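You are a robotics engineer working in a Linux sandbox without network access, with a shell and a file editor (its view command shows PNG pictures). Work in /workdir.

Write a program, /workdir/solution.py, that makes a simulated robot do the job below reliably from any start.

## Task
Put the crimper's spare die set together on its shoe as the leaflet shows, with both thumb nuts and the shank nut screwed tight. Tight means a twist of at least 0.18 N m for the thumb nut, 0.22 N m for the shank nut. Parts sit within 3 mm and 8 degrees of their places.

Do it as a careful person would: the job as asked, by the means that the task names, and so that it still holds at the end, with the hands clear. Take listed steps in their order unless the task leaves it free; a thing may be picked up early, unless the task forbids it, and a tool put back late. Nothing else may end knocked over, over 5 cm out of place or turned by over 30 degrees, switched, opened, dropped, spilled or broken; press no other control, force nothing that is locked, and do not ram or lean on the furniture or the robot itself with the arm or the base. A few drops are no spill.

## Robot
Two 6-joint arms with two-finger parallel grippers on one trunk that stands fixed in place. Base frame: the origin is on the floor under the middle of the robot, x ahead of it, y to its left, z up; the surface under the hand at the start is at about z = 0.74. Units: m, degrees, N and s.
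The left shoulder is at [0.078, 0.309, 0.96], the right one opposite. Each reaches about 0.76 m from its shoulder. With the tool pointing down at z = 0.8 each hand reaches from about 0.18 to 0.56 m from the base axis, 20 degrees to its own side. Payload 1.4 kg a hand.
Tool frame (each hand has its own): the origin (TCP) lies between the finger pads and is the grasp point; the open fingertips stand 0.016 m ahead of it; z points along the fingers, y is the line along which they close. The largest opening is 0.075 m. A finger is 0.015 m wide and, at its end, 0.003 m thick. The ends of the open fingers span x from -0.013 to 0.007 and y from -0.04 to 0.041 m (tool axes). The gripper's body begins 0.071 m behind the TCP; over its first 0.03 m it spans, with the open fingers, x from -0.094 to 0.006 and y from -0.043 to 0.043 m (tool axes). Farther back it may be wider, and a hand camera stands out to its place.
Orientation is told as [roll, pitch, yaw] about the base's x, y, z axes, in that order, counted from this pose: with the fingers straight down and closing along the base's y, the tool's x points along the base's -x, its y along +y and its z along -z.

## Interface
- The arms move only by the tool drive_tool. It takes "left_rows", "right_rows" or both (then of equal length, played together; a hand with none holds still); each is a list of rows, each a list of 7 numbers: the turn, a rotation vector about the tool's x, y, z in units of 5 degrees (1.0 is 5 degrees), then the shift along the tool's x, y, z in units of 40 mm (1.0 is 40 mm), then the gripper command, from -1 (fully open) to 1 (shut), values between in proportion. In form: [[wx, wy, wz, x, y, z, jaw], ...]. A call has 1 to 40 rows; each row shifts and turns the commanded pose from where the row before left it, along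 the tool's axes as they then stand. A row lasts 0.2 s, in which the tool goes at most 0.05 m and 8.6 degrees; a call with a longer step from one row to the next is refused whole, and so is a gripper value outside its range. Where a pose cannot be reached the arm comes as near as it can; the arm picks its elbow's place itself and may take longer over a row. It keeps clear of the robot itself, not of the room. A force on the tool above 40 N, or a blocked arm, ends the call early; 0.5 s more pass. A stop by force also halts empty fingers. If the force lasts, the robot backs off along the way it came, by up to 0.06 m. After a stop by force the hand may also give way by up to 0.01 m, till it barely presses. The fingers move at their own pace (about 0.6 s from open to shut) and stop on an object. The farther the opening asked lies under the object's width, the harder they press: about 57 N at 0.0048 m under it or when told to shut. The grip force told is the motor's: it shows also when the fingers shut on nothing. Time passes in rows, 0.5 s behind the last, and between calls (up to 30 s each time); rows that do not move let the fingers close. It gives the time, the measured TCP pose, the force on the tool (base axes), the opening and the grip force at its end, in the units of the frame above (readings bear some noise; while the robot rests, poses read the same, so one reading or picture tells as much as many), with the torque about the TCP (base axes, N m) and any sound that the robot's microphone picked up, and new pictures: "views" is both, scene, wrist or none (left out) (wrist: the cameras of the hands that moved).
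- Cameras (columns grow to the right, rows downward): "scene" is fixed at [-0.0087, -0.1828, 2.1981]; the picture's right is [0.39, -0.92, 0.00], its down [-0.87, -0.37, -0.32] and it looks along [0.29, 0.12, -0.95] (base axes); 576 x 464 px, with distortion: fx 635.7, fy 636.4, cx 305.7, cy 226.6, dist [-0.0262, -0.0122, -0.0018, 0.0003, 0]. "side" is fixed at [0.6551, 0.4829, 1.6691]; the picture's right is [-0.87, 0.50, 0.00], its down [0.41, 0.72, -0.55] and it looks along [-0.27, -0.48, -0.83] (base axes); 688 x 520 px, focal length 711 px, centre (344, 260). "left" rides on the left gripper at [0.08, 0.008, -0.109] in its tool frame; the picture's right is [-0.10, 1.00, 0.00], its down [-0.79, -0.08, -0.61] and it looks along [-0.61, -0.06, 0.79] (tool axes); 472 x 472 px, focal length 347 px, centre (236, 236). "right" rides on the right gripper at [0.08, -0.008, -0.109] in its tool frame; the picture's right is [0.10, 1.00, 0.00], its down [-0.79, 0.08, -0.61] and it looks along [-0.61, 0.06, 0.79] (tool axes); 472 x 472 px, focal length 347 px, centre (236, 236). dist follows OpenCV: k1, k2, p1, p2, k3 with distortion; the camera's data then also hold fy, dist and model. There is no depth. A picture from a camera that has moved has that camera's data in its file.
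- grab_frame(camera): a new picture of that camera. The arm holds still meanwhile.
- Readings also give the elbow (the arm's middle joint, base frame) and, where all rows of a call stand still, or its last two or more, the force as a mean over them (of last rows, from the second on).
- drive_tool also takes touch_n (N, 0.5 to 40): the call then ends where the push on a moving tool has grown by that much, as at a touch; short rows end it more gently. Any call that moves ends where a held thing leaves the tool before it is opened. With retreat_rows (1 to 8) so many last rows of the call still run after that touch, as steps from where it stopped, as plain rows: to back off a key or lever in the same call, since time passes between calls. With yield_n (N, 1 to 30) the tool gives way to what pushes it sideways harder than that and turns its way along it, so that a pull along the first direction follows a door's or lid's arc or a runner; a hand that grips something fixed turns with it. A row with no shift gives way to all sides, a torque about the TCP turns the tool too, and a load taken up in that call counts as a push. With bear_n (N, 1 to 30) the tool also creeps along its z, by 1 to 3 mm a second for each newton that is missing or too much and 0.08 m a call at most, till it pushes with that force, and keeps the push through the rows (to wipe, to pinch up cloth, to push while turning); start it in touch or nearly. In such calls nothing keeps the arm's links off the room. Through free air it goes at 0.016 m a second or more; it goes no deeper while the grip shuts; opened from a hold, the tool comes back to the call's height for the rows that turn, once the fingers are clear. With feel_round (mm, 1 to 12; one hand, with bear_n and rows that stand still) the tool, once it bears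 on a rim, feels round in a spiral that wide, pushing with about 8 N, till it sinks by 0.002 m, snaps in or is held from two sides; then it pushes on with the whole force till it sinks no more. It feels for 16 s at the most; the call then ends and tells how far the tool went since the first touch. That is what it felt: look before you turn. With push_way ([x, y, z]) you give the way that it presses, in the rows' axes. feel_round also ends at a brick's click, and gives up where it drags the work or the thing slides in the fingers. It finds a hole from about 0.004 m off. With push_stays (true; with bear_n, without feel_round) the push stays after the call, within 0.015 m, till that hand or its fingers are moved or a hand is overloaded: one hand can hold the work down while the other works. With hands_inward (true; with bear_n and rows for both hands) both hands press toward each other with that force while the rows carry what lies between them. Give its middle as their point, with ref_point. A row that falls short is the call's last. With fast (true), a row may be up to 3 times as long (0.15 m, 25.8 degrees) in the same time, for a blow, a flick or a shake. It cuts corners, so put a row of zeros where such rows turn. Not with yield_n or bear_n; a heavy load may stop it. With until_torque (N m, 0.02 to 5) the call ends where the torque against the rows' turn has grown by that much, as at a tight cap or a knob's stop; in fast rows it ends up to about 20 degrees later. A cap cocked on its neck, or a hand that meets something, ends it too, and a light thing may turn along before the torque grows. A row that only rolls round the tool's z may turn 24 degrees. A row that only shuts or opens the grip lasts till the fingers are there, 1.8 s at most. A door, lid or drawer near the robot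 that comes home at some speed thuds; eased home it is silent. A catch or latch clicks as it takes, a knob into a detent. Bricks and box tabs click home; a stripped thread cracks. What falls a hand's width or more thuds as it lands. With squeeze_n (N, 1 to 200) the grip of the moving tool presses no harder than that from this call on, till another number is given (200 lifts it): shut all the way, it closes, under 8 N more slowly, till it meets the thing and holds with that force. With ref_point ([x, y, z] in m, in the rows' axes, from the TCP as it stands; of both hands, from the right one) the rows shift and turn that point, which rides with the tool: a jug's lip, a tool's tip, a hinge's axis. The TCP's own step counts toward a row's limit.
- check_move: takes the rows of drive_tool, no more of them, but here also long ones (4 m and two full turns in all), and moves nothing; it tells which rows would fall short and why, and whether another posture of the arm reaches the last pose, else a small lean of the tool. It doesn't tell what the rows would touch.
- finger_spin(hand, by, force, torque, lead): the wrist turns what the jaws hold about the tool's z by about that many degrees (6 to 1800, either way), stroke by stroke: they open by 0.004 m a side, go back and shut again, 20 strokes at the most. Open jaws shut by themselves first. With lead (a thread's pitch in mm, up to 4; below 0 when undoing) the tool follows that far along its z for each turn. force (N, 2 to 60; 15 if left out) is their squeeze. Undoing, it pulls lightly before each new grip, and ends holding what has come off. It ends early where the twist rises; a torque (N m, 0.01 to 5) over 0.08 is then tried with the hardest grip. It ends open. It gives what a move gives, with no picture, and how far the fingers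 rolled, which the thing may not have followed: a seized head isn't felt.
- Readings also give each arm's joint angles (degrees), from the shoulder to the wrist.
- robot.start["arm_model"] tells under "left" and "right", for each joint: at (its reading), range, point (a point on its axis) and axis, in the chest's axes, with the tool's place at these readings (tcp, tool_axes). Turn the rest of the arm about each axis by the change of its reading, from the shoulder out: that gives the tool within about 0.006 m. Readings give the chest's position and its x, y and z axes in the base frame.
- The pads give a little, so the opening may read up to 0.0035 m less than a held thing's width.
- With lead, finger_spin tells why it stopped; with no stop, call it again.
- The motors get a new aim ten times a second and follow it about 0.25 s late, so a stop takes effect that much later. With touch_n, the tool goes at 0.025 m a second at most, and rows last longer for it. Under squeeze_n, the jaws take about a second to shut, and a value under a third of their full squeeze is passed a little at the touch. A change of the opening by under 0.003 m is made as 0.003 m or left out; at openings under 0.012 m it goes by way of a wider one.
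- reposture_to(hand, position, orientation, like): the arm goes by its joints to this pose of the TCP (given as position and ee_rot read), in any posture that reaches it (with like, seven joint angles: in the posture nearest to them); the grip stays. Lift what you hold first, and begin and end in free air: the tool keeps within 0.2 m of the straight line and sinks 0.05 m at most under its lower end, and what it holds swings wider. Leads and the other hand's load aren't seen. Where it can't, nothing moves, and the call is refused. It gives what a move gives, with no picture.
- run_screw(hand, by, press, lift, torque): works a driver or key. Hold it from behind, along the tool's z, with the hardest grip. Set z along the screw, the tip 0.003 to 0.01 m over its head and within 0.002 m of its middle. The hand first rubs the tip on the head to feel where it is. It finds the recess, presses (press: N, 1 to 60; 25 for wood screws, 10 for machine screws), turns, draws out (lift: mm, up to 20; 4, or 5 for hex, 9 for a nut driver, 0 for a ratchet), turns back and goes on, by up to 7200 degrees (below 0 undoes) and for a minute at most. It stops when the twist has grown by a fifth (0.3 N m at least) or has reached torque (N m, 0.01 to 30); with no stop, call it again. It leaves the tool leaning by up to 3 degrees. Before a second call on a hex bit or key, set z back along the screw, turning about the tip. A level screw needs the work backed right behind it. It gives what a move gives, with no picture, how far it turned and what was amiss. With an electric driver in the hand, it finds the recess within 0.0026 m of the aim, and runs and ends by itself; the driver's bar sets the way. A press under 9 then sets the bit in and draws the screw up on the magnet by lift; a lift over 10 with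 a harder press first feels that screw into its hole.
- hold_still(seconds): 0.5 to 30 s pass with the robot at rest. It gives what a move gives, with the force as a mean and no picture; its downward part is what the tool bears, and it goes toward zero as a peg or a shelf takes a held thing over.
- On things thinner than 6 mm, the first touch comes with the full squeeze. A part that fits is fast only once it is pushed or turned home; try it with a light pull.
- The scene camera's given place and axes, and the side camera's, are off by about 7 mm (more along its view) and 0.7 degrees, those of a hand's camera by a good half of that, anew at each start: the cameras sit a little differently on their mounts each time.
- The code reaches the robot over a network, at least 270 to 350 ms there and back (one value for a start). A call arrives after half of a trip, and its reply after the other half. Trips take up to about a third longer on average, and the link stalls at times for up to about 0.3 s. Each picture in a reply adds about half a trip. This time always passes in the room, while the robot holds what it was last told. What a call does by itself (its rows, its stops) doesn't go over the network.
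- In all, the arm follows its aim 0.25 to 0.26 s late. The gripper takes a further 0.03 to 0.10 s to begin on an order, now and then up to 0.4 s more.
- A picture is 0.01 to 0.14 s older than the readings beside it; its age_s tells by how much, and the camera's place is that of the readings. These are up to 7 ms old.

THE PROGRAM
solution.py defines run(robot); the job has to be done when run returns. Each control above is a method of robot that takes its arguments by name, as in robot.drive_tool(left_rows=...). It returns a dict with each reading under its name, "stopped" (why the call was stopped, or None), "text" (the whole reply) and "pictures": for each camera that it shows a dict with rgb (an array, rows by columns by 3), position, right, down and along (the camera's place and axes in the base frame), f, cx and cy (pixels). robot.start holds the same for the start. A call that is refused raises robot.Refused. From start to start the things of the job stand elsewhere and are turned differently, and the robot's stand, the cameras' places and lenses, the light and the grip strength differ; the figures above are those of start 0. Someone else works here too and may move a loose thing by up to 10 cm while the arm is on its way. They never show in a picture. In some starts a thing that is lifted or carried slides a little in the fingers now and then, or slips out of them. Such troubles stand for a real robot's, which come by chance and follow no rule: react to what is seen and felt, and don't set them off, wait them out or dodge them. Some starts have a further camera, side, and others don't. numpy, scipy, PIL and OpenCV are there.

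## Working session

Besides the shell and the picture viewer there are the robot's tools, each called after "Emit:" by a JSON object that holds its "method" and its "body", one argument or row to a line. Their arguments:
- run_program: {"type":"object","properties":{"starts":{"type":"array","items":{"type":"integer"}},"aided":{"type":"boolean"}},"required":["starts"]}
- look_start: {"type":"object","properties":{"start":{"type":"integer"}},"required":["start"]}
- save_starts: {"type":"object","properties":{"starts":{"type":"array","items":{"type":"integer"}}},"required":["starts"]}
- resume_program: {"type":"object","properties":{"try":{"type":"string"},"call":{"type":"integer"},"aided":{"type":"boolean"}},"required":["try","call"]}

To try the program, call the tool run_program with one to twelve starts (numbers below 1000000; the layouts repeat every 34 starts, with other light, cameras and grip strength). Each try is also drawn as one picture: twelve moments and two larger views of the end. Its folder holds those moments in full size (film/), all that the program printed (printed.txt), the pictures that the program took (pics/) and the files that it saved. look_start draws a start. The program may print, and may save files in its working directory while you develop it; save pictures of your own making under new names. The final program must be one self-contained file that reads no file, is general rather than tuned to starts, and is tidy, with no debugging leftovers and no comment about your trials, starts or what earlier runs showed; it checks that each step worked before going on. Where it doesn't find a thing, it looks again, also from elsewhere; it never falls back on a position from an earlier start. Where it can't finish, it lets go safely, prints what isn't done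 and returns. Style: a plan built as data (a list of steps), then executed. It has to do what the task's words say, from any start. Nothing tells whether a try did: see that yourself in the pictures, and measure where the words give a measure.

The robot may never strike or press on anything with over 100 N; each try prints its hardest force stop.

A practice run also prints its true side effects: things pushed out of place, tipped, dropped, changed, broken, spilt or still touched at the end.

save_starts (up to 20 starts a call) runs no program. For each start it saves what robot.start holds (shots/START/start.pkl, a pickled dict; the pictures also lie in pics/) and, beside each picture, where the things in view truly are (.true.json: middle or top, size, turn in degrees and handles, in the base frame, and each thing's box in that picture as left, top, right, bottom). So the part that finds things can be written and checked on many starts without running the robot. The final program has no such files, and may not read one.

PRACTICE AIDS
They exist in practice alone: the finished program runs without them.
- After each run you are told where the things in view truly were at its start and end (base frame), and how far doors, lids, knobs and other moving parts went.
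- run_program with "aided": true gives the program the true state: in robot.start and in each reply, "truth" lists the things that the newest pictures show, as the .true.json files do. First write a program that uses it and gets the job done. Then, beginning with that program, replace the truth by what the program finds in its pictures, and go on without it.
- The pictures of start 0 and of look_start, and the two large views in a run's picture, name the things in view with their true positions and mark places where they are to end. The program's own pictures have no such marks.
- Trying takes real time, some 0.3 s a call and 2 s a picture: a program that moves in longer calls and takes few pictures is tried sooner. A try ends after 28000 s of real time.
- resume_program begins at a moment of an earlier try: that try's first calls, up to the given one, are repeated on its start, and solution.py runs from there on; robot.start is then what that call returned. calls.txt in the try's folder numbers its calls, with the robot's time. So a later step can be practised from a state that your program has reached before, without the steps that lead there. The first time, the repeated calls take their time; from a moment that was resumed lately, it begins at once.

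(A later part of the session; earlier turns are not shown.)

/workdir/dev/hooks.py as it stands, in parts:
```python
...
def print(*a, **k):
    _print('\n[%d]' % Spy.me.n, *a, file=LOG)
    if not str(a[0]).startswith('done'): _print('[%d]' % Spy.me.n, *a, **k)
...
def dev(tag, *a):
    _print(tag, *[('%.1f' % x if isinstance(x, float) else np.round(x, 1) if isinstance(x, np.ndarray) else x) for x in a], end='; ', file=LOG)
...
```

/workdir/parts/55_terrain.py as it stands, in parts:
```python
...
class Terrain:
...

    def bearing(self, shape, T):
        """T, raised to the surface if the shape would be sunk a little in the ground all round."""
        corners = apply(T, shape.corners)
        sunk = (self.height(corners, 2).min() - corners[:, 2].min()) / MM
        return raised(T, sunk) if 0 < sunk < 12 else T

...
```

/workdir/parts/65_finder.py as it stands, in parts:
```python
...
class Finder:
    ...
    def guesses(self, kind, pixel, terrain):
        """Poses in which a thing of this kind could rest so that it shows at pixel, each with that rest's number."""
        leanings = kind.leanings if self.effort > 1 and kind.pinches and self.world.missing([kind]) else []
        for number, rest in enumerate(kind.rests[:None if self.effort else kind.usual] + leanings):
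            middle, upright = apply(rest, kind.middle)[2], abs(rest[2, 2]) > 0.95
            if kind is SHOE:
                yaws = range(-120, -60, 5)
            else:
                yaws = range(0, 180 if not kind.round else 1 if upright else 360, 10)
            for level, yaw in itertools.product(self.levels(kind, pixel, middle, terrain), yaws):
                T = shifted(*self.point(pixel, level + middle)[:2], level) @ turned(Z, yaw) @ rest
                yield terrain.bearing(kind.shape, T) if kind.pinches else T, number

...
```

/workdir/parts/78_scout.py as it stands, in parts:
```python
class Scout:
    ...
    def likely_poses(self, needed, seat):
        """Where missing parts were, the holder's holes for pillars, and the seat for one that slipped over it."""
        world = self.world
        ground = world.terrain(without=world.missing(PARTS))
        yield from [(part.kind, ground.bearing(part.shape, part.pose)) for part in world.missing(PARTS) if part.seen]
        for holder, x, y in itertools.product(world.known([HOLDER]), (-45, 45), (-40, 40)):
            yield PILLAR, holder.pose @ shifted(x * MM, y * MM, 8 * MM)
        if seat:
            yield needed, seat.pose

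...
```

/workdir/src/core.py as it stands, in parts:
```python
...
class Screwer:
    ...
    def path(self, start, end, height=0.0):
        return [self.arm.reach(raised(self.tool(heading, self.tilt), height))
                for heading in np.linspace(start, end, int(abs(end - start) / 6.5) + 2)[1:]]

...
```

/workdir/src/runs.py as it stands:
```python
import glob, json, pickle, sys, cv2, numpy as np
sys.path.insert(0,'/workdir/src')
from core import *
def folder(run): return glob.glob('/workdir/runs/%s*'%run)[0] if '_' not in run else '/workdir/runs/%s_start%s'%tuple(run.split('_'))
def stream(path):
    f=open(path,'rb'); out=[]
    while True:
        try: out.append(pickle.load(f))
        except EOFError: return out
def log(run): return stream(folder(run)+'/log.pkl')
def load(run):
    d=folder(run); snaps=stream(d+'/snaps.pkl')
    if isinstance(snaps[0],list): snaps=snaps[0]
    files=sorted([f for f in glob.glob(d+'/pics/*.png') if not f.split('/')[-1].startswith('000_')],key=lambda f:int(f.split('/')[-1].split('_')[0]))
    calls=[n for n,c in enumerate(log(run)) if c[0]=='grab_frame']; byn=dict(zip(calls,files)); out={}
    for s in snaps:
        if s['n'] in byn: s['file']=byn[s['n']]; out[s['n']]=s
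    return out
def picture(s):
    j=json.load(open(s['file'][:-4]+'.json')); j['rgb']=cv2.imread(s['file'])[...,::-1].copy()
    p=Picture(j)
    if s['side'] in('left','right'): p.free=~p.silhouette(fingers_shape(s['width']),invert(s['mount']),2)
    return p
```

```bash
cd /workdir && sed -i 's/def bearing(self, shape, T)/def surfaced(self, shape, T)/' parts/55_terrain.py && sed -i 's/terrain.bearing(/terrain.surfaced(/' parts/65_finder.py && sed -i 's/ground.bearing(/ground.surfaced(/' parts/78_scout.py && python build.py dev/hooks.py && cat tmp/lf.py && time timeout 560 python tmp/lf.py 2>&1 | tail -40
```

```text
import os; os.environ['OMP_NUM_THREADS']=os.environ['OPENBLAS_NUM_THREADS']='1'
import sys; sys.path.insert(0,'/workdir/src')
from harness import *
cv2.setNumThreads(1)
from multiprocessing import Pool
def load(f):
    d=json.load(open(f[:-4]+'.json')); d['rgb']=cv2.imread(f)[...,::-1].copy(); return d
def scenes():
    seen={}
    for d in sorted(glob.glob('/workdir/runs/0[23]*_start*')+glob.glob('/workdir/runs/019*_start*')+glob.glob('/workdir/runs/0[4-9]*_start*')):
        fs=[f for f in sorted(glob.glob(d+'/pics/00*_scene.png')) if '/000_' not in f]
        if fs: seen[int(d.split('start')[1])]=fs[0]
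    return sorted(seen.items())
def job(a):
    i,f=a; sh=load(f); p=Picture(sh); w=world(i); w.filter.attach(w.scene,None,axes_pose(sh),spread(9,.7))
    fi=Finder(w,p,w.scene); log=[]; core.dev_find=lambda fi,find,thing,trust: log.append((find.kind.name,find.trust,bool(thing)))
    t=time.time(); fi.discover([SHOE],.6); out=''
    if w.shoe.known:
        fi.discover_leaflet(); fi.discover_large()
        L=w.things[1]
        if L.known: out='leaflet rel %s yaw %.0f'%(np.round(L.T[:2,3]*1000),np.degrees(np.arctan2(L.T[1,0],L.T[0,0])))
    best={}
    for n,tr,th in log: best[n]=max(best.get(n,0),tr)
    return '%3d %2d %.0fs '%(i,i%34,time.time()-t)+' '.join('%s %.2f'%(n.split()[-1][:4],v) for n,v in best.items())+' '+out+' MISSING '+','.join(t.kind.name for t in w.things[:7] if not t.known)
if __name__=='__main__':
    with Pool(2) as P:
        for r in P.map(job,sorted(scenes(),key=lambda a:a[0]%34),1): print(r)
real	9m20.029s
user	0m0.629s
sys	0m0.104s
```

```bash
cd /workdir && cat parts/50_arm.py parts/75_routes.py parts/85_screwing.py
```

```text
# ------------------------------------------------------------------ arms

def axes_pose(shot):
    u, _, vt = np.linalg.svd(np.c_[shot["right"], shot["down"], shot["along"]])
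    return pose(u @ vt, shot["position"])


def read_pose(reply, side):
    R = Rotation.from_euler("xyz", reply[side + "_ee_rot"], degrees=True).as_matrix() @ FINGERS_DOWN
    return pose(R, reply[side + "_position"])


class Arm:
    """Drives one arm along paths of true joint angles.

    Its joints are springs with friction, so the commanded pose leads the wanted one by what friction,
    the load and any push take up, and by a trim for what the arm was last found to be off.
    """

    OPEN = 0.075
    FRICTION = np.array([0.23, 0.7, 0.42, 0.35, 0.36, 0.36]) * DEG
    STIFFNESS = np.array([80, 80, 80, 10, 10, 10.0])
    NIMBLE = np.array([0, 0, 0, 1, 1, 0])

    def __init__(self, robot, side, filter, pair):
        self.robot, self.side, self.filter, self.pair = robot, side, filter, pair
        self.reply, self.held, self.pinch, self.calibrated = robot.start, None, None, False
        self.opening, self.width = self.OPEN, robot.start[side + "_width"]
        self.joints = filter.add(Joints(side, inverse(side, read_pose(self.reply, side))), Joints.PRIOR)
        self.camera = filter.add(Frame())
        mount = invert(read_pose(self.reply, side)) @ axes_pose(robot.start["pictures"][side])
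        filter.attach(self.camera, self.joints, mount, recast(spread((3, 3, 7), 0.3), mount[:3, :3]))
        self._start_afresh()

    def _start_afresh(self):
        self.command, self.sure = read_pose(self.reply, self.side), False
        self.goal, self.lead, self.trim = self.joints.reading, np.zeros(6), np.zeros(6)

    def make_sure(self):
        """Set the commanded pose outright, so that it is known again."""
        if not self.sure:
            angles = Rotation.from_matrix(self.command[:3, :3] @ FINGERS_DOWN).as_euler("xyz", degrees=True)
            self.note(self.robot.reposture_to(hand=self.side, position=self.command[:3, 3].tolist(),
                                              orientation=angles.tolist()))
            self.sure = True

    @property
    def pose(self):
        return self.joints.pose

    @property
    def wanted(self):
        return self.joints.true(self.goal, self.joints.heading)

    @property
    def gripping(self):
        return self.width / MM > self.pinch.width - 4.5

    def bearing(self, point):
        return np.arctan2(*(point - ARM_BASE[self.side])[1::-1]) / DEG

    def solve(self, T, margin=1.0):
        """True joint angles for the tool at T, or None if that is not within reach by margin degrees."""
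        q = inverse(self.side, T)
        if q is not None:
            reading = self.joints.reading_for(q)
            if (np.minimum(reading - JOINT_LOW, JOINT_HIGH - reading) > margin * DEG).all():
                return q
        return None

    def reach(self, T):
        q = self.solve(T)
        if q is None:
            raise Trouble(f"the {self.side} arm does not reach")
        return q

    def _rows_to(self, reading, push, twist):
        """Rows that hold the arm at reading, pressing down by push (N) and turning left by twist (N m)."""
        T, points, axes = chain(self.side, reading)
        weight = self.held.kind.weight if self.held else 0.0
        torques = np.cross(axes, T[:3, 3] - points)[:, 2] * (weight - push) + axes[:, 2] * twist
        q = reading + self.FRICTION * self.lead + self.trim + torques / self.STIFFNESS
        step = gap(forward(self.side, np.clip(q, JOINT_LOW, JOINT_HIGH)), self.command)
        count = int(max(length(step[:3]) / 0.048, length(step[3:]) / (8.3 * DEG))) + 1
        self.goal = reading
        return [self._row(step / count) for _ in range(count)]

    def _row(self, step):
        """The row for a step of the commanded pose, rounded as the robot rounds it."""
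        back = self.command[:3, :3].T
        turn, shift = np.round(back @ step[3:] / DEG, 2), np.round(back @ step[:3] / MM, 1)
        self.command = self.command @ pose(rotation(turn * DEG), shift * MM)
        return [*(turn / 5).tolist(), *(shift / 40).tolist(), float(1 - 2 * self.opening / self.OPEN)]

    def rows(self, path, pace=1.0, push=0.0, twist=0.0):
        """Rows through the joint angles of path; at pace 1 the tool goes about 0.2 m a second."""
        rows = []
        for end in path:
            start = self.wanted
            step = gap(forward(self.side, end), forward(self.side, start))
            size = max(length(step[:3]) / 0.04, length(step[3:]) / (7 * DEG), max(abs(end - start)) / (8 * DEG))
            moving = abs(end - start) > 0.06 * DEG
            self.lead[moving] = self.joints.heading[moving] = np.sign(end - start)[moving]
            for q in np.linspace(start, end, int(size / pace) + 2)[1:]:
                rows += self._rows_to(self.joints.reading_for(q, self.joints.heading), push, twist)
        return rows

    def pause(self, count=1):
        return [self._row(np.zeros(6))] * count

    def fingers(self, opening):
        self.opening = min(opening, self.OPEN)
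        return self.pause()

    def relax(self):
        """Rows that stop any push and leave the arm where it is."""
        self.lead, self.trim = np.zeros(6), np.zeros(6)
        return self._rows_to(self.joints.reading, self.held.kind.weight if self.held else 0.0, 0.0)

    def attempt(self, rows, **options):
        """Play rows; gives the reason if they were cut short, which resets the commanded poses of both arms."""
        for first in range(0, len(rows), 40):
            self.note(self.robot.drive_tool(**{self.side + "_rows": rows[first:first + 40]}, views="none", **options))
            if self.reply["stopped"] or any("out of reach" in key for key in self.reply):
                for arm in self.pair:
                    arm.note(self.reply)
                    arm._start_afresh()
                return self.reply["stopped"] or "out of reach"
        return None

    def drive(self, rows, **options):
        reason = self.attempt(rows, **options)
        if reason:
            raise Trouble(f"the {self.side} arm stopped: {reason}")

    def note(self, reply):
        self.reply, self.width = reply, reply[self.side + "_width"]
        reading = inverse(self.side, read_pose(reply, self.side))
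        self.filter.moved(self.joints, self.joints.reading if reading is None else reading)

    def move(self, path, pace=1.0, learn=0.0):
        """Go through free air, and add the share learn of what the arm is then off to the trim."""
        self.drive(self.rows(path, pace) + self.pause())
        self.trim = np.clip(self.trim + learn * (self.goal - self.joints.reading), -2.5 * DEG, 2.5 * DEG)

    @property
    def tip(self):
        """The point that is steered, in the tool's frame: the foot of what is held, or else the TCP."""
        return self.held.T[:3, 3] if self.held else np.zeros(3)

    def inch(self, shift):
        """Shift the tip a little on the level, by the joints that stick least."""
        T, points, axes = chain(self.side, self.joints.q)
        levers = np.cross(axes, apply(T, self.tip) - points)[:, :2].T
        step = self.NIMBLE * (np.linalg.pinv(levers * self.NIMBLE) @ shift)
        turning = (step * self.lead <= 0) & (abs(step) > 0.05 * DEG)
        self.trim = np.where(turning, self.joints.reading + step - self.goal, self.trim + 0.8 * step)
        self.lead[turning] = self.joints.heading[turning] = np.sign(step)[turning]
        self.drive(self._rows_to(self.goal, 0.0, 0.0) + self.pause())

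    def picture(self):
        """A picture with the fingers masked; the first ones tell how the camera sits on the hand."""
        picture = Picture(self.robot.grab_frame(camera=self.side)["pictures"][self.side])
        if not self.calibrated:
            match = picture.locate(fingers_shape(self.width), *self.filter.expect(self.joints, self.camera))
            self.calibrated = match.support > 0.68
            if self.calibrated:
                self.filter.update(self.joints, self.camera, match)
        picture.free = ~picture.silhouette(fingers_shape(self.width), invert(self.camera.T), 2)
        return picture


# ------------------------------------------------------------------ getting about

def load_points(arm):
    """The hand as it is now, with what it holds."""
    points = hand_at(max(arm.opening, arm.width))
    return np.vstack([points, apply(arm.held.T, arm.held.shape.points)]) if arm.held else points


def route(arm, terrain, goal, margin, floor):
    """Joint angles that lead the arm to goal: straight up out of the things, across, and straight down."""
    points = load_points(arm)

    def room(q):
        return terrain.room(arm, q, points, floor)

    def climb(q):
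        steps, start = [q], forward(arm.side, q)
        while room(steps[-1]) < margin and len(steps) < 10:
            higher = arm.solve(raised(start, 15 * len(steps)))
            if higher is None:
                break
            steps.append(higher)
        return steps

    def least_room(a, b):
        return min(room(q) for q in np.linspace(a, b, int(max(abs(b - a)) / (2 * DEG)) + 2))

    up, down = climb(arm.wanted), climb(goal)[::-1]
    a, b = up[-1], down[0]
    needed = min(margin * 0.6, room(a), room(b))
    detours = np.random.default_rng(0).normal(size=(150, 6)) * (12, 15, 15, 15, 0, 0) * DEG
    vias = [a + share * (b - a) + detour - np.array([0, 8, 0, 0, 0, 0]) * DEG
            for share, detour in zip(itertools.cycle((0.2, 0.5, 0.8)), detours)]
    vias = [via for via in vias if arm.solve(forward(arm.side, via)) is not None]
    if least_room(a, b) >= needed:
        return up[1:] + down
    for via in sorted(vias, key=lambda via: length((via - a)[:4]) + length((via - b)[:4])):
        if room(via) >= needed and least_room(a, via) >= needed and least_room(via, b) >= needed:
            return up[1:] + [via] + down
    raise Trouble(f"no free way for the {arm.side} arm")


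def viewpoint(terrain, target, arms, distances, margin, floor, avoid):
    """An arm and its joint angles from which its camera sees target well, unlike from the poses in avoid."""
    sight = np.array([-np.sin(19 * DEG), 0, np.cos(19 * DEG)])
    options = []
    for arm in arms:
        for turn, tilt, distance in itertools.product(range(-90, 91, 30), range(-15, 46, 10), distances):
            R = tool_axes(arm.bearing(target) + turn, tilt)
            T = pose(R, target - R @ (arm.camera.T[:3, 3] + distance * sight))
            q = arm.solve(T, 3)
            if q is not None:
                alike = sum(max(0.0, 1 - length(gap(T, U)[3:]) / (50 * DEG)) for U in avoid)
                cost = (tilt / 35) ** 2 + (turn / 90) ** 2 + 12 * distance + 0.3 * length(q - arm.wanted) + 4 * alike
                options.append((cost, arm, q, apply(T, arm.camera.T[:3, 3])))
    for _, arm, q, eye in sorted(options, key=lambda option: option[0]):
        line = np.linspace(target, eye, 60)
        line = line[np.linalg.norm(line - target, axis=1) > 0.035]
        if terrain.room(arm, q, OPEN_HAND, floor) >= margin and terrain.clearance(line) >= 3:
            return arm, q
    raise Trouble("no place to look from")


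# ------------------------------------------------------------------ screwing

class Screwer:
    """Turns a nut that stands on its thread, stroke by stroke, about the upright through it."""

    OVERLAP, SPARE, DRAG, CAUGHT = {"thumb nut": (14, 6.5), "shank nut": (23, 11)}, 6, 0.14, 3.5

    def __init__(self, worker, nut, seat):
        self.worker, self.world, self.nut, self.seat = worker, worker.world, nut, seat
        self.pinch = nut.kind.pinches[0]
        self.opening = (self.pinch.width + 2 * self.SPARE) * MM
        self.arm, self.tilt, self.first, self.last = self._best_sweep()

    def tool(self, heading, tilt):
        top, overlap = self.OVERLAP[self.nut.kind.name]
        R = tool_axes(heading, tilt)
        return pose(R, self.nut.pose[:3, 3] + (Z * (top - overlap) - R @ (tilt / 15, 0, FINGERTIP)) * MM)

    def _best_sweep(self):
        """The arm, tilt and headings that give long strokes without much tilt."""
        terrain, hand, sweeps = self.world.terrain(without=[self.nut]), hand_at(self.opening), []
        for arm, tilt in itertools.product(self.world.arms, range(0, 51, 10)):
            def works(heading):
                qs = [arm.solve(raised(self.tool(heading, tilt), height), 5) for height in (6, -4, 30)]
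                return (all(q is not None and Planner.strain(arm, q) < 2 for q in qs)
                        and terrain.room(arm, qs[0], hand) >= 3)

            for possible, run in itertools.groupby(range(150, -151, -10), works):
                headings = list(run)
                if possible:
                    extra = max(0, headings[0] - headings[-1] - 160) / 2
                    first, last = headings[0] - extra, headings[-1] + extra
                    doubt = max(self.world.misgiving(arm, self.tool(heading, tilt)) for heading in headings)
                    sweeps.append((first - last - 1.2 * tilt - 5 * doubt, arm, tilt, first, last))
        best = max(sweeps, key=lambda sweep: sweep[0], default=None)
        if best is None or best[3] - best[4] < 20:
            raise Trouble(f"no room to turn the {self.nut.kind.name}")
        return best[1:]

    def path(self, start, end, height=0.0):
        return [self.arm.reach(raised(self.tool(heading, self.tilt), height))
                for heading in np.linspace(start, end, int(abs(end - start) / 6.5) + 2)[1:]]

    def target(self):
        return self.tool(self.first, self.tilt)

    def sight(self):
        """Look at the nut; once it has run down its thread a little, it is there to stay."""
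        self.world.unsettle(self.nut, 0.8)
        if self.seat.on is not self.world.shoe:
            self.world.unsettle(self.seat.on, 0.3)
        self.world.look(self.arm)
        aside, height, _ = self.nut.kind.miss(self.nut.pose, self.seat.pose)
        if self.nut.match and aside < 6 and height < self.CAUGHT:
            self.nut.seat = self.seat
        if not self.nut.known:
            raise Trouble(f"the {self.nut.kind.name} is not on its thread")

    @property
    def heading(self):
        across = self.arm.pose[:3, 1]
        return np.arctan2(-across[0], across[1]) / DEG

    @property
    def twist(self):
        return self.arm.reply[self.arm.side + "_wrist_torque"][2]

    @property
    def astray(self):
        """Whether the fingers are rolling off the nut, as they do when it no longer turns with them."""
        return length(gap(self.arm.pose, self.tool(self.heading, self.tilt))[:2]) > 6 * MM

    def come_down(self, look):
        """Bring the open fingers down round the nut, at the first heading."""
        arm = self.arm
        for again in range(3):
            arm.move([arm.reach(raised(self.target(), height)) for height in (12, 8)], 0.5, 0.6)
            if look or again:
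                self.sight()
            self.worker.centre(arm, self.target, 2)
            self.worker.descend(arm, self.target, 8)
            miss = gap(arm.pose, self.target())[:3] / MM
            dev('\nz', gap(self.nut.pose, self.seat.pose)[2] / MM, 'take', miss)
            if length(miss[:2]) < 3.5 and miss[2] < 3:
                return
            self.worker.rise(arm, 20)
        raise Trouble(f"the fingers do not get round the {self.nut.kind.name}")

    def grip(self):
        return self.arm.relax() + self.arm.pause() + self.arm.fingers(0.0) + self.arm.pause(2)

    def check_grip(self):
        if not self.arm.gripping:
            raise Trouble(f"the fingers have come off the {self.nut.kind.name}")

    def stroke(self, rows, start):
        """After these rows, turn from heading start to the end of the sweep; tells whether the nut held back.

        The twist is read at uneven steps, as it dips each time the fingers slip over a corner of a tight nut.
        """
        arm = self.arm
        for end in [self.last + left for left in (124, 87, 50, 13, 0) if self.last + left < start - 5]:
            stopped = arm.attempt(rows + arm.rows(self.path(start, end), 1.0, 1.0) + arm.pause(),
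                                  squeeze_n=40, until_torque=0.25)
            dev('e', length(gap(arm.pose, self.tool(self.heading, self.tilt))[:2]) / MM, round(self.twist * 100))
            self.check_grip()
            if stopped or self.twist > self.DRAG or self.astray:
                return True
            rows, start = [], end
        return False

    def wring(self, torque):
        """Grip hard and turn by small steps for as long as the nut holds back; tells whether it did with that torque."""
        arm = self.arm
        arm.drive(self.grip(), squeeze_n=200)
        start, about, twists = forward(arm.side, arm.wanted), shifted(*self.nut.pose[:3, 3]), []
        for angle in np.arange(2.5, min(self.first - self.last, 60), 2.5):
            self.check_grip()
            arm.drive(arm.rows([arm.reach(about @ turned(Z, -angle) @ invert(about) @ start)], 1.0, 1.0) + arm.pause(2))
            dev('w', self.heading, self.twist * 100)
            twists.append(self.twist)
            if len(twists) > 1 and np.mean(twists[-2:]) > torque:
                return True
            if self.astray or len(twists) > 4 and max(twists[-5:]) < self.DRAG:
                break
        return False

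    def let_go(self):
        arm, heading = self.arm, self.heading
        return arm.relax() + arm.pause() + arm.fingers(self.opening) + arm.pause() + arm.rows(self.path(heading, heading, 14))

    def tighten(self, torque):
        arm, held_back = self.arm, bool(self.nut.seat)
        dev('\nSCREW', arm.side, 'tilt', self.tilt, 'sweep', self.first, self.last)
        self.worker.travel(arm, arm.reach(raised(self.target(), 27)))
        arm.opening, arm.pinch = self.opening, self.pinch
        for count in range(int(14 * 360 / (self.first - self.last))):
            self.come_down(held_back or count % 2 == 0)
            if not held_back:
                held_back = self.stroke(self.grip(), self.first)
            elif self.wring(torque):
                arm.drive(self.let_go())
                self.worker.rise(arm, 15)
                return self.sight()
            elif self.twist < self.DRAG and not self.astray:
                held_back = self.stroke([], self.heading)
            arm.drive(self.let_go() + arm.rows(self.path(self.heading, self.first, 17)), squeeze_n=200)
        raise Trouble(f"the {self.nut.kind.name} does not come tight")
```

```bash
cd /workdir && pkill -f tmp/lf.py; sed -i 's/P.map(job,sorted(scenes(),key=lambda a:a\[0\]%34),1): print(r)/P.imap(job,[v for k,v in sorted({a[0]%34:a for a in scenes()}.items())],1): print(r,flush=True)/' tmp/lf.py && time timeout 560 python tmp/lf.py 2>&1 | cut -c1-150
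```

```text
340  0 7s shoe 0.80 leaf 0.78 boar 0.85 hold 0.81 cart 0.83 plat 0.76 rest 0.57 leaflet rel [  0. 158.] yaw 0 MISSING 
341  1 5s shoe 0.78 leaf 0.77 boar 0.78 hold 0.78 cart 0.83 plat 0.84 rest 0.73 leaflet rel [-25. 147.] yaw 2 MISSING 
308  2 11s shoe 0.80 leaf 0.81 boar 0.89 hold 0.86 cart 0.18 plat 0.86 rest 0.71 leaflet rel [ -8. 167.] yaw 0 MISSING carton
309  3 7s shoe 0.85 leaf 0.83 cart 0.80 boar 0.88 hold 0.80 plat 0.86 rest 0.00 leaflet rel [ 26. 161.] yaw 0 MISSING rest
310  4 5s shoe 0.80 leaf 0.72 boar 0.93 hold 0.86 cart 0.73 plat 0.84 rest 0.72 leaflet rel [-13. 140.] yaw 2 MISSING 
311  5 5s shoe 0.76 leaf 0.88 boar 0.84 hold 0.82 cart 0.78 plat 0.75 rest 0.69 leaflet rel [-85. 101.] yaw 7 MISSING 
346  6 5s shoe 0.78 leaf 0.65 boar 0.79 hold 0.79 cart 0.83 plat 0.77 rest 0.79 leaflet rel [ -7. 150.] yaw -3 MISSING 
313  7 7s shoe 0.70 leaf 0.62 boar 0.87 cart 0.74 hold 0.73 plat 0.82 rest 0.86 leaflet rel [-40.  97.] yaw 2 MISSING 
348  8 5s shoe 0.81 leaf 0.68 boar 0.82 hold 0.86 cart 0.81 plat 0.89 rest 0.81 leaflet rel [ -0. 156.] yaw 0 MISSING 
315  9 6s shoe 0.82 leaf 0.61 boar 0.90 hold 0.85 cart 0.79 plat 0.70 rest 0.82 leaflet rel [  5. 153.] yaw -1 MISSING 
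350 10 12s shoe 0.78 leaf 0.83 boar 0.73 hold 0.75 cart 0.54 plat 0.74 rest 0.67 leaflet rel [  0. 157.] yaw -0 MISSING carton
351 11 7s shoe 0.76 leaf 0.79 boar 0.85 hold 0.89 cart 0.77 plat 0.86 rest 0.81 leaflet rel [-18. 158.] yaw -1 MISSING 
352 12 14s shoe 0.77 leaf 0.63 boar 0.88 hold 0.85 cart 0.17 plat 0.72 rest 0.72 leaflet rel [ -1. 157.] yaw -0 MISSING carton
353 13 9s shoe 0.80 leaf 0.80 hold 0.92 boar 0.78 cart 0.80 plat 0.81 rest 0.75 leaflet rel [ -6. 165.] yaw -1 MISSING 
354 14 7s shoe 0.78 leaf 0.67 boar 0.74 hold 0.89 cart 0.84 plat 0.73 rest 0.72 leaflet rel [  0. 157.] yaw -0 MISSING 
355 15 5s shoe 0.86 leaf 0.95 boar 0.92 hold 0.78 cart 0.71 plat 0.91 rest 0.85 leaflet rel [ 22. 154.] yaw 0 MISSING 
356 16 11s shoe 0.78 leaf 0.91 boar 0.83 hold 0.78 cart 0.34 plat 0.69 rest 0.31 leaflet rel [ -0. 156.] yaw -0 MISSING rest,carton
357 17 13s shoe 0.77 leaf 0.72 boar 0.88 hold 0.76 cart 0.32 plat 0.79 rest 0.74 leaflet rel [ 33. 151.] yaw -2 MISSING carton
358 18 8s shoe 0.77 leaf 0.78 boar 0.83 hold 0.63 cart 0.78 plat 0.79 rest 0.76 leaflet rel [-33. 151.] yaw 2 MISSING 
359 19 5s shoe 0.78 leaf 0.91 boar 0.80 hold 0.83 cart 0.85 plat 0.78 rest 0.74 leaflet rel [ 14. 160.] yaw -1 MISSING 
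360 20 10s shoe 0.80 leaf 0.59 boar 0.72 hold 0.79 cart 0.43 plat 0.82 rest 0.41 leaflet rel [  0. 156.] yaw -0 MISSING rest,carton
361 21 7s shoe 0.80 leaf 0.80 boar 0.84 hold 0.82 cart 0.81 plat 0.78 rest 0.74 leaflet rel [ -0. 158.] yaw 0 MISSING 
362 22 8s shoe 0.86 leaf 0.65 boar 0.83 hold 0.92 cart 0.70 plat 0.85 leaflet rel [ 64. 156.] yaw 2 MISSING rest
363 23 5s shoe 0.77 leaf 0.82 boar 0.83 hold 0.80 cart 0.76 plat 0.87 rest 0.73 leaflet rel [ 15. 150.] yaw 4 MISSING 
364 24 6s shoe 0.85 leaf 0.79 boar 0.91 hold 0.85 cart 0.76 plat 0.73 rest 0.77 leaflet rel [-29. 154.] yaw 4 MISSING 
399 25 7s shoe 0.79 leaf 0.91 boar 0.79 hold 0.78 cart 0.86 plat 0.76 rest 0.60 leaflet rel [ -0. 156.] yaw -0 MISSING 
366 26 16s shoe 0.79 leaf 0.71 boar 0.75 hold 0.86 cart 0.36 plat 0.83 rest 0.71 leaflet rel [  0. 157.] yaw 0 MISSING carton
367 27 6s shoe 0.72 leaf 0.73 boar 0.88 hold 0.74 cart 0.75 plat 0.82 rest 0.74 leaflet rel [ -0. 154.] yaw 0 MISSING 
368 28 6s shoe 0.84 leaf 0.68 boar 0.82 hold 0.94 cart 0.80 plat 0.88 rest 0.73 leaflet rel [  4. 160.] yaw -0 MISSING 
369 29 13s shoe 0.77 leaf 0.71 boar 0.71 hold 0.89 cart 0.36 plat 0.86 rest 0.77 leaflet rel [  4. 155.] yaw 1 MISSING carton
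370 30 8s shoe 0.78 leaf 0.72 boar 0.83 hold 0.73 cart 0.85 plat 0.70 rest 0.38 leaflet rel [-34. 121.] yaw 1 MISSING rest
371 31 7s shoe 0.79 leaf 0.75 boar 0.90 hold 0.84 cart 0.84 plat 0.76 rest 0.71 leaflet rel [ 29. 148.] yaw 2 MISSING 
406 32 8s shoe 0.73 leaf 0.74 hold 0.83 boar 0.76 cart 0.84 plat 0.66 rest 0.53 leaflet rel [  1. 158.] yaw -0 MISSING rest
373 33 7s shoe 0.74 leaf 0.88 boar 0.84 hold 0.79 cart 0.82 plat 0.72 rest 0.57 leaflet rel [ 13. 151.] yaw 2 MISSING 
real	2m21.049s
user	4m27.541s
sys	0m6.147s
```

```bash
cd /workdir && python - <<'E'
import sys; sys.path.insert(0,'src')
import runs, glob
for i in (308,350,352,356,357,360,366,369,309,362,370,406):
    d=sorted(glob.glob('runs/0*_start%d'%i))[-1]
    t=[l[:70] for l in open(d+'/dev.txt') if 'FOUND carton' in l or 'FOUND rest' in l] if glob.glob(d+'/dev.txt') else None
    print(d,t)
E
```

```text
runs/041_start308 ['[5] FOUND rest 0.71/0.71 at [0.677, -0.304, 0.747] tilt 0 \n', '[18] FOUND carton 0.67/0.68 at [0.824, -0.574, 0.77] tilt 0 \n']
runs/046_start350 ['[5] FOUND rest 0.67/0.67 at [0.566, -0.263, 0.747] tilt 0 \n']
runs/044_start352 ['[5] FOUND rest 0.73/0.73 at [0.661, -0.196, 0.747] tilt 0 \n', '[206] FOUND carton 0.62/0.66 at [0.843, -0.435, 0.77] tilt 0 \n']
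runs/044_start356 ['[63] FOUND carton 0.57/0.62 at [0.203, -0.208, 0.77] tilt 0 \n', '[132] FOUND rest 0.61/0.61 at [0.588, -0.289, 0.747] tilt 0 \n', '[465] FOUND carton 0.62/0.66 at [0.743, -0.552, 0.77] tilt 0 \n']
runs/046_start357 ['[5] FOUND rest 0.75/0.75 at [0.528, -0.242, 0.747] tilt 0 \n', '[18] FOUND carton 0.58/0.58 at [0.693, -0.495, 0.77] tilt 0 \n']
runs/044_start360 ['[182] FOUND carton 0.62/0.65 at [0.788, -0.553, 0.77] tilt 0 \n', '[697] FOUND rest 0.65/0.65 at [0.633, -0.331, 0.747] tilt 0 \n']
runs/047_start366 ['[5] FOUND rest 0.71/0.71 at [0.627, -0.138, 0.747] tilt 0 \n', '[151] FOUND carton 0.64/0.64 at [0.778, -0.403, 0.77] tilt 0 \n']
runs/047_start369 ['[5] FOUND rest 0.77/0.77 at [0.506, -0.239, 0.747] tilt 0 \n', '[18] FOUND carton 0.55/0.55 at [0.684, -0.508, 0.77] tilt 0 \n']
runs/041_start309 ['[5] FOUND carton 0.80/0.80 at [0.782, -0.485, 0.77] tilt 0 \n', '[454] FOUND rest 0.80/0.80 at [0.625, -0.227, 0.747] tilt 0 \n']
runs/047_start362 ['[5] FOUND carton 0.69/0.69 at [0.794, -0.458, 0.77] tilt 0 \n', '[946] FOUND rest 0.66/0.66 at [0.614, -0.119, 0.747] tilt 0 \n']
runs/047_start370 ['[5] FOUND carton 0.85/0.85 at [0.776, -0.505, 0.77] tilt 0 \n', '[26] FOUND rest 0.76/0.76 at [0.616, -0.284, 0.747] tilt 0 \n']
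runs/043_start406 None
```

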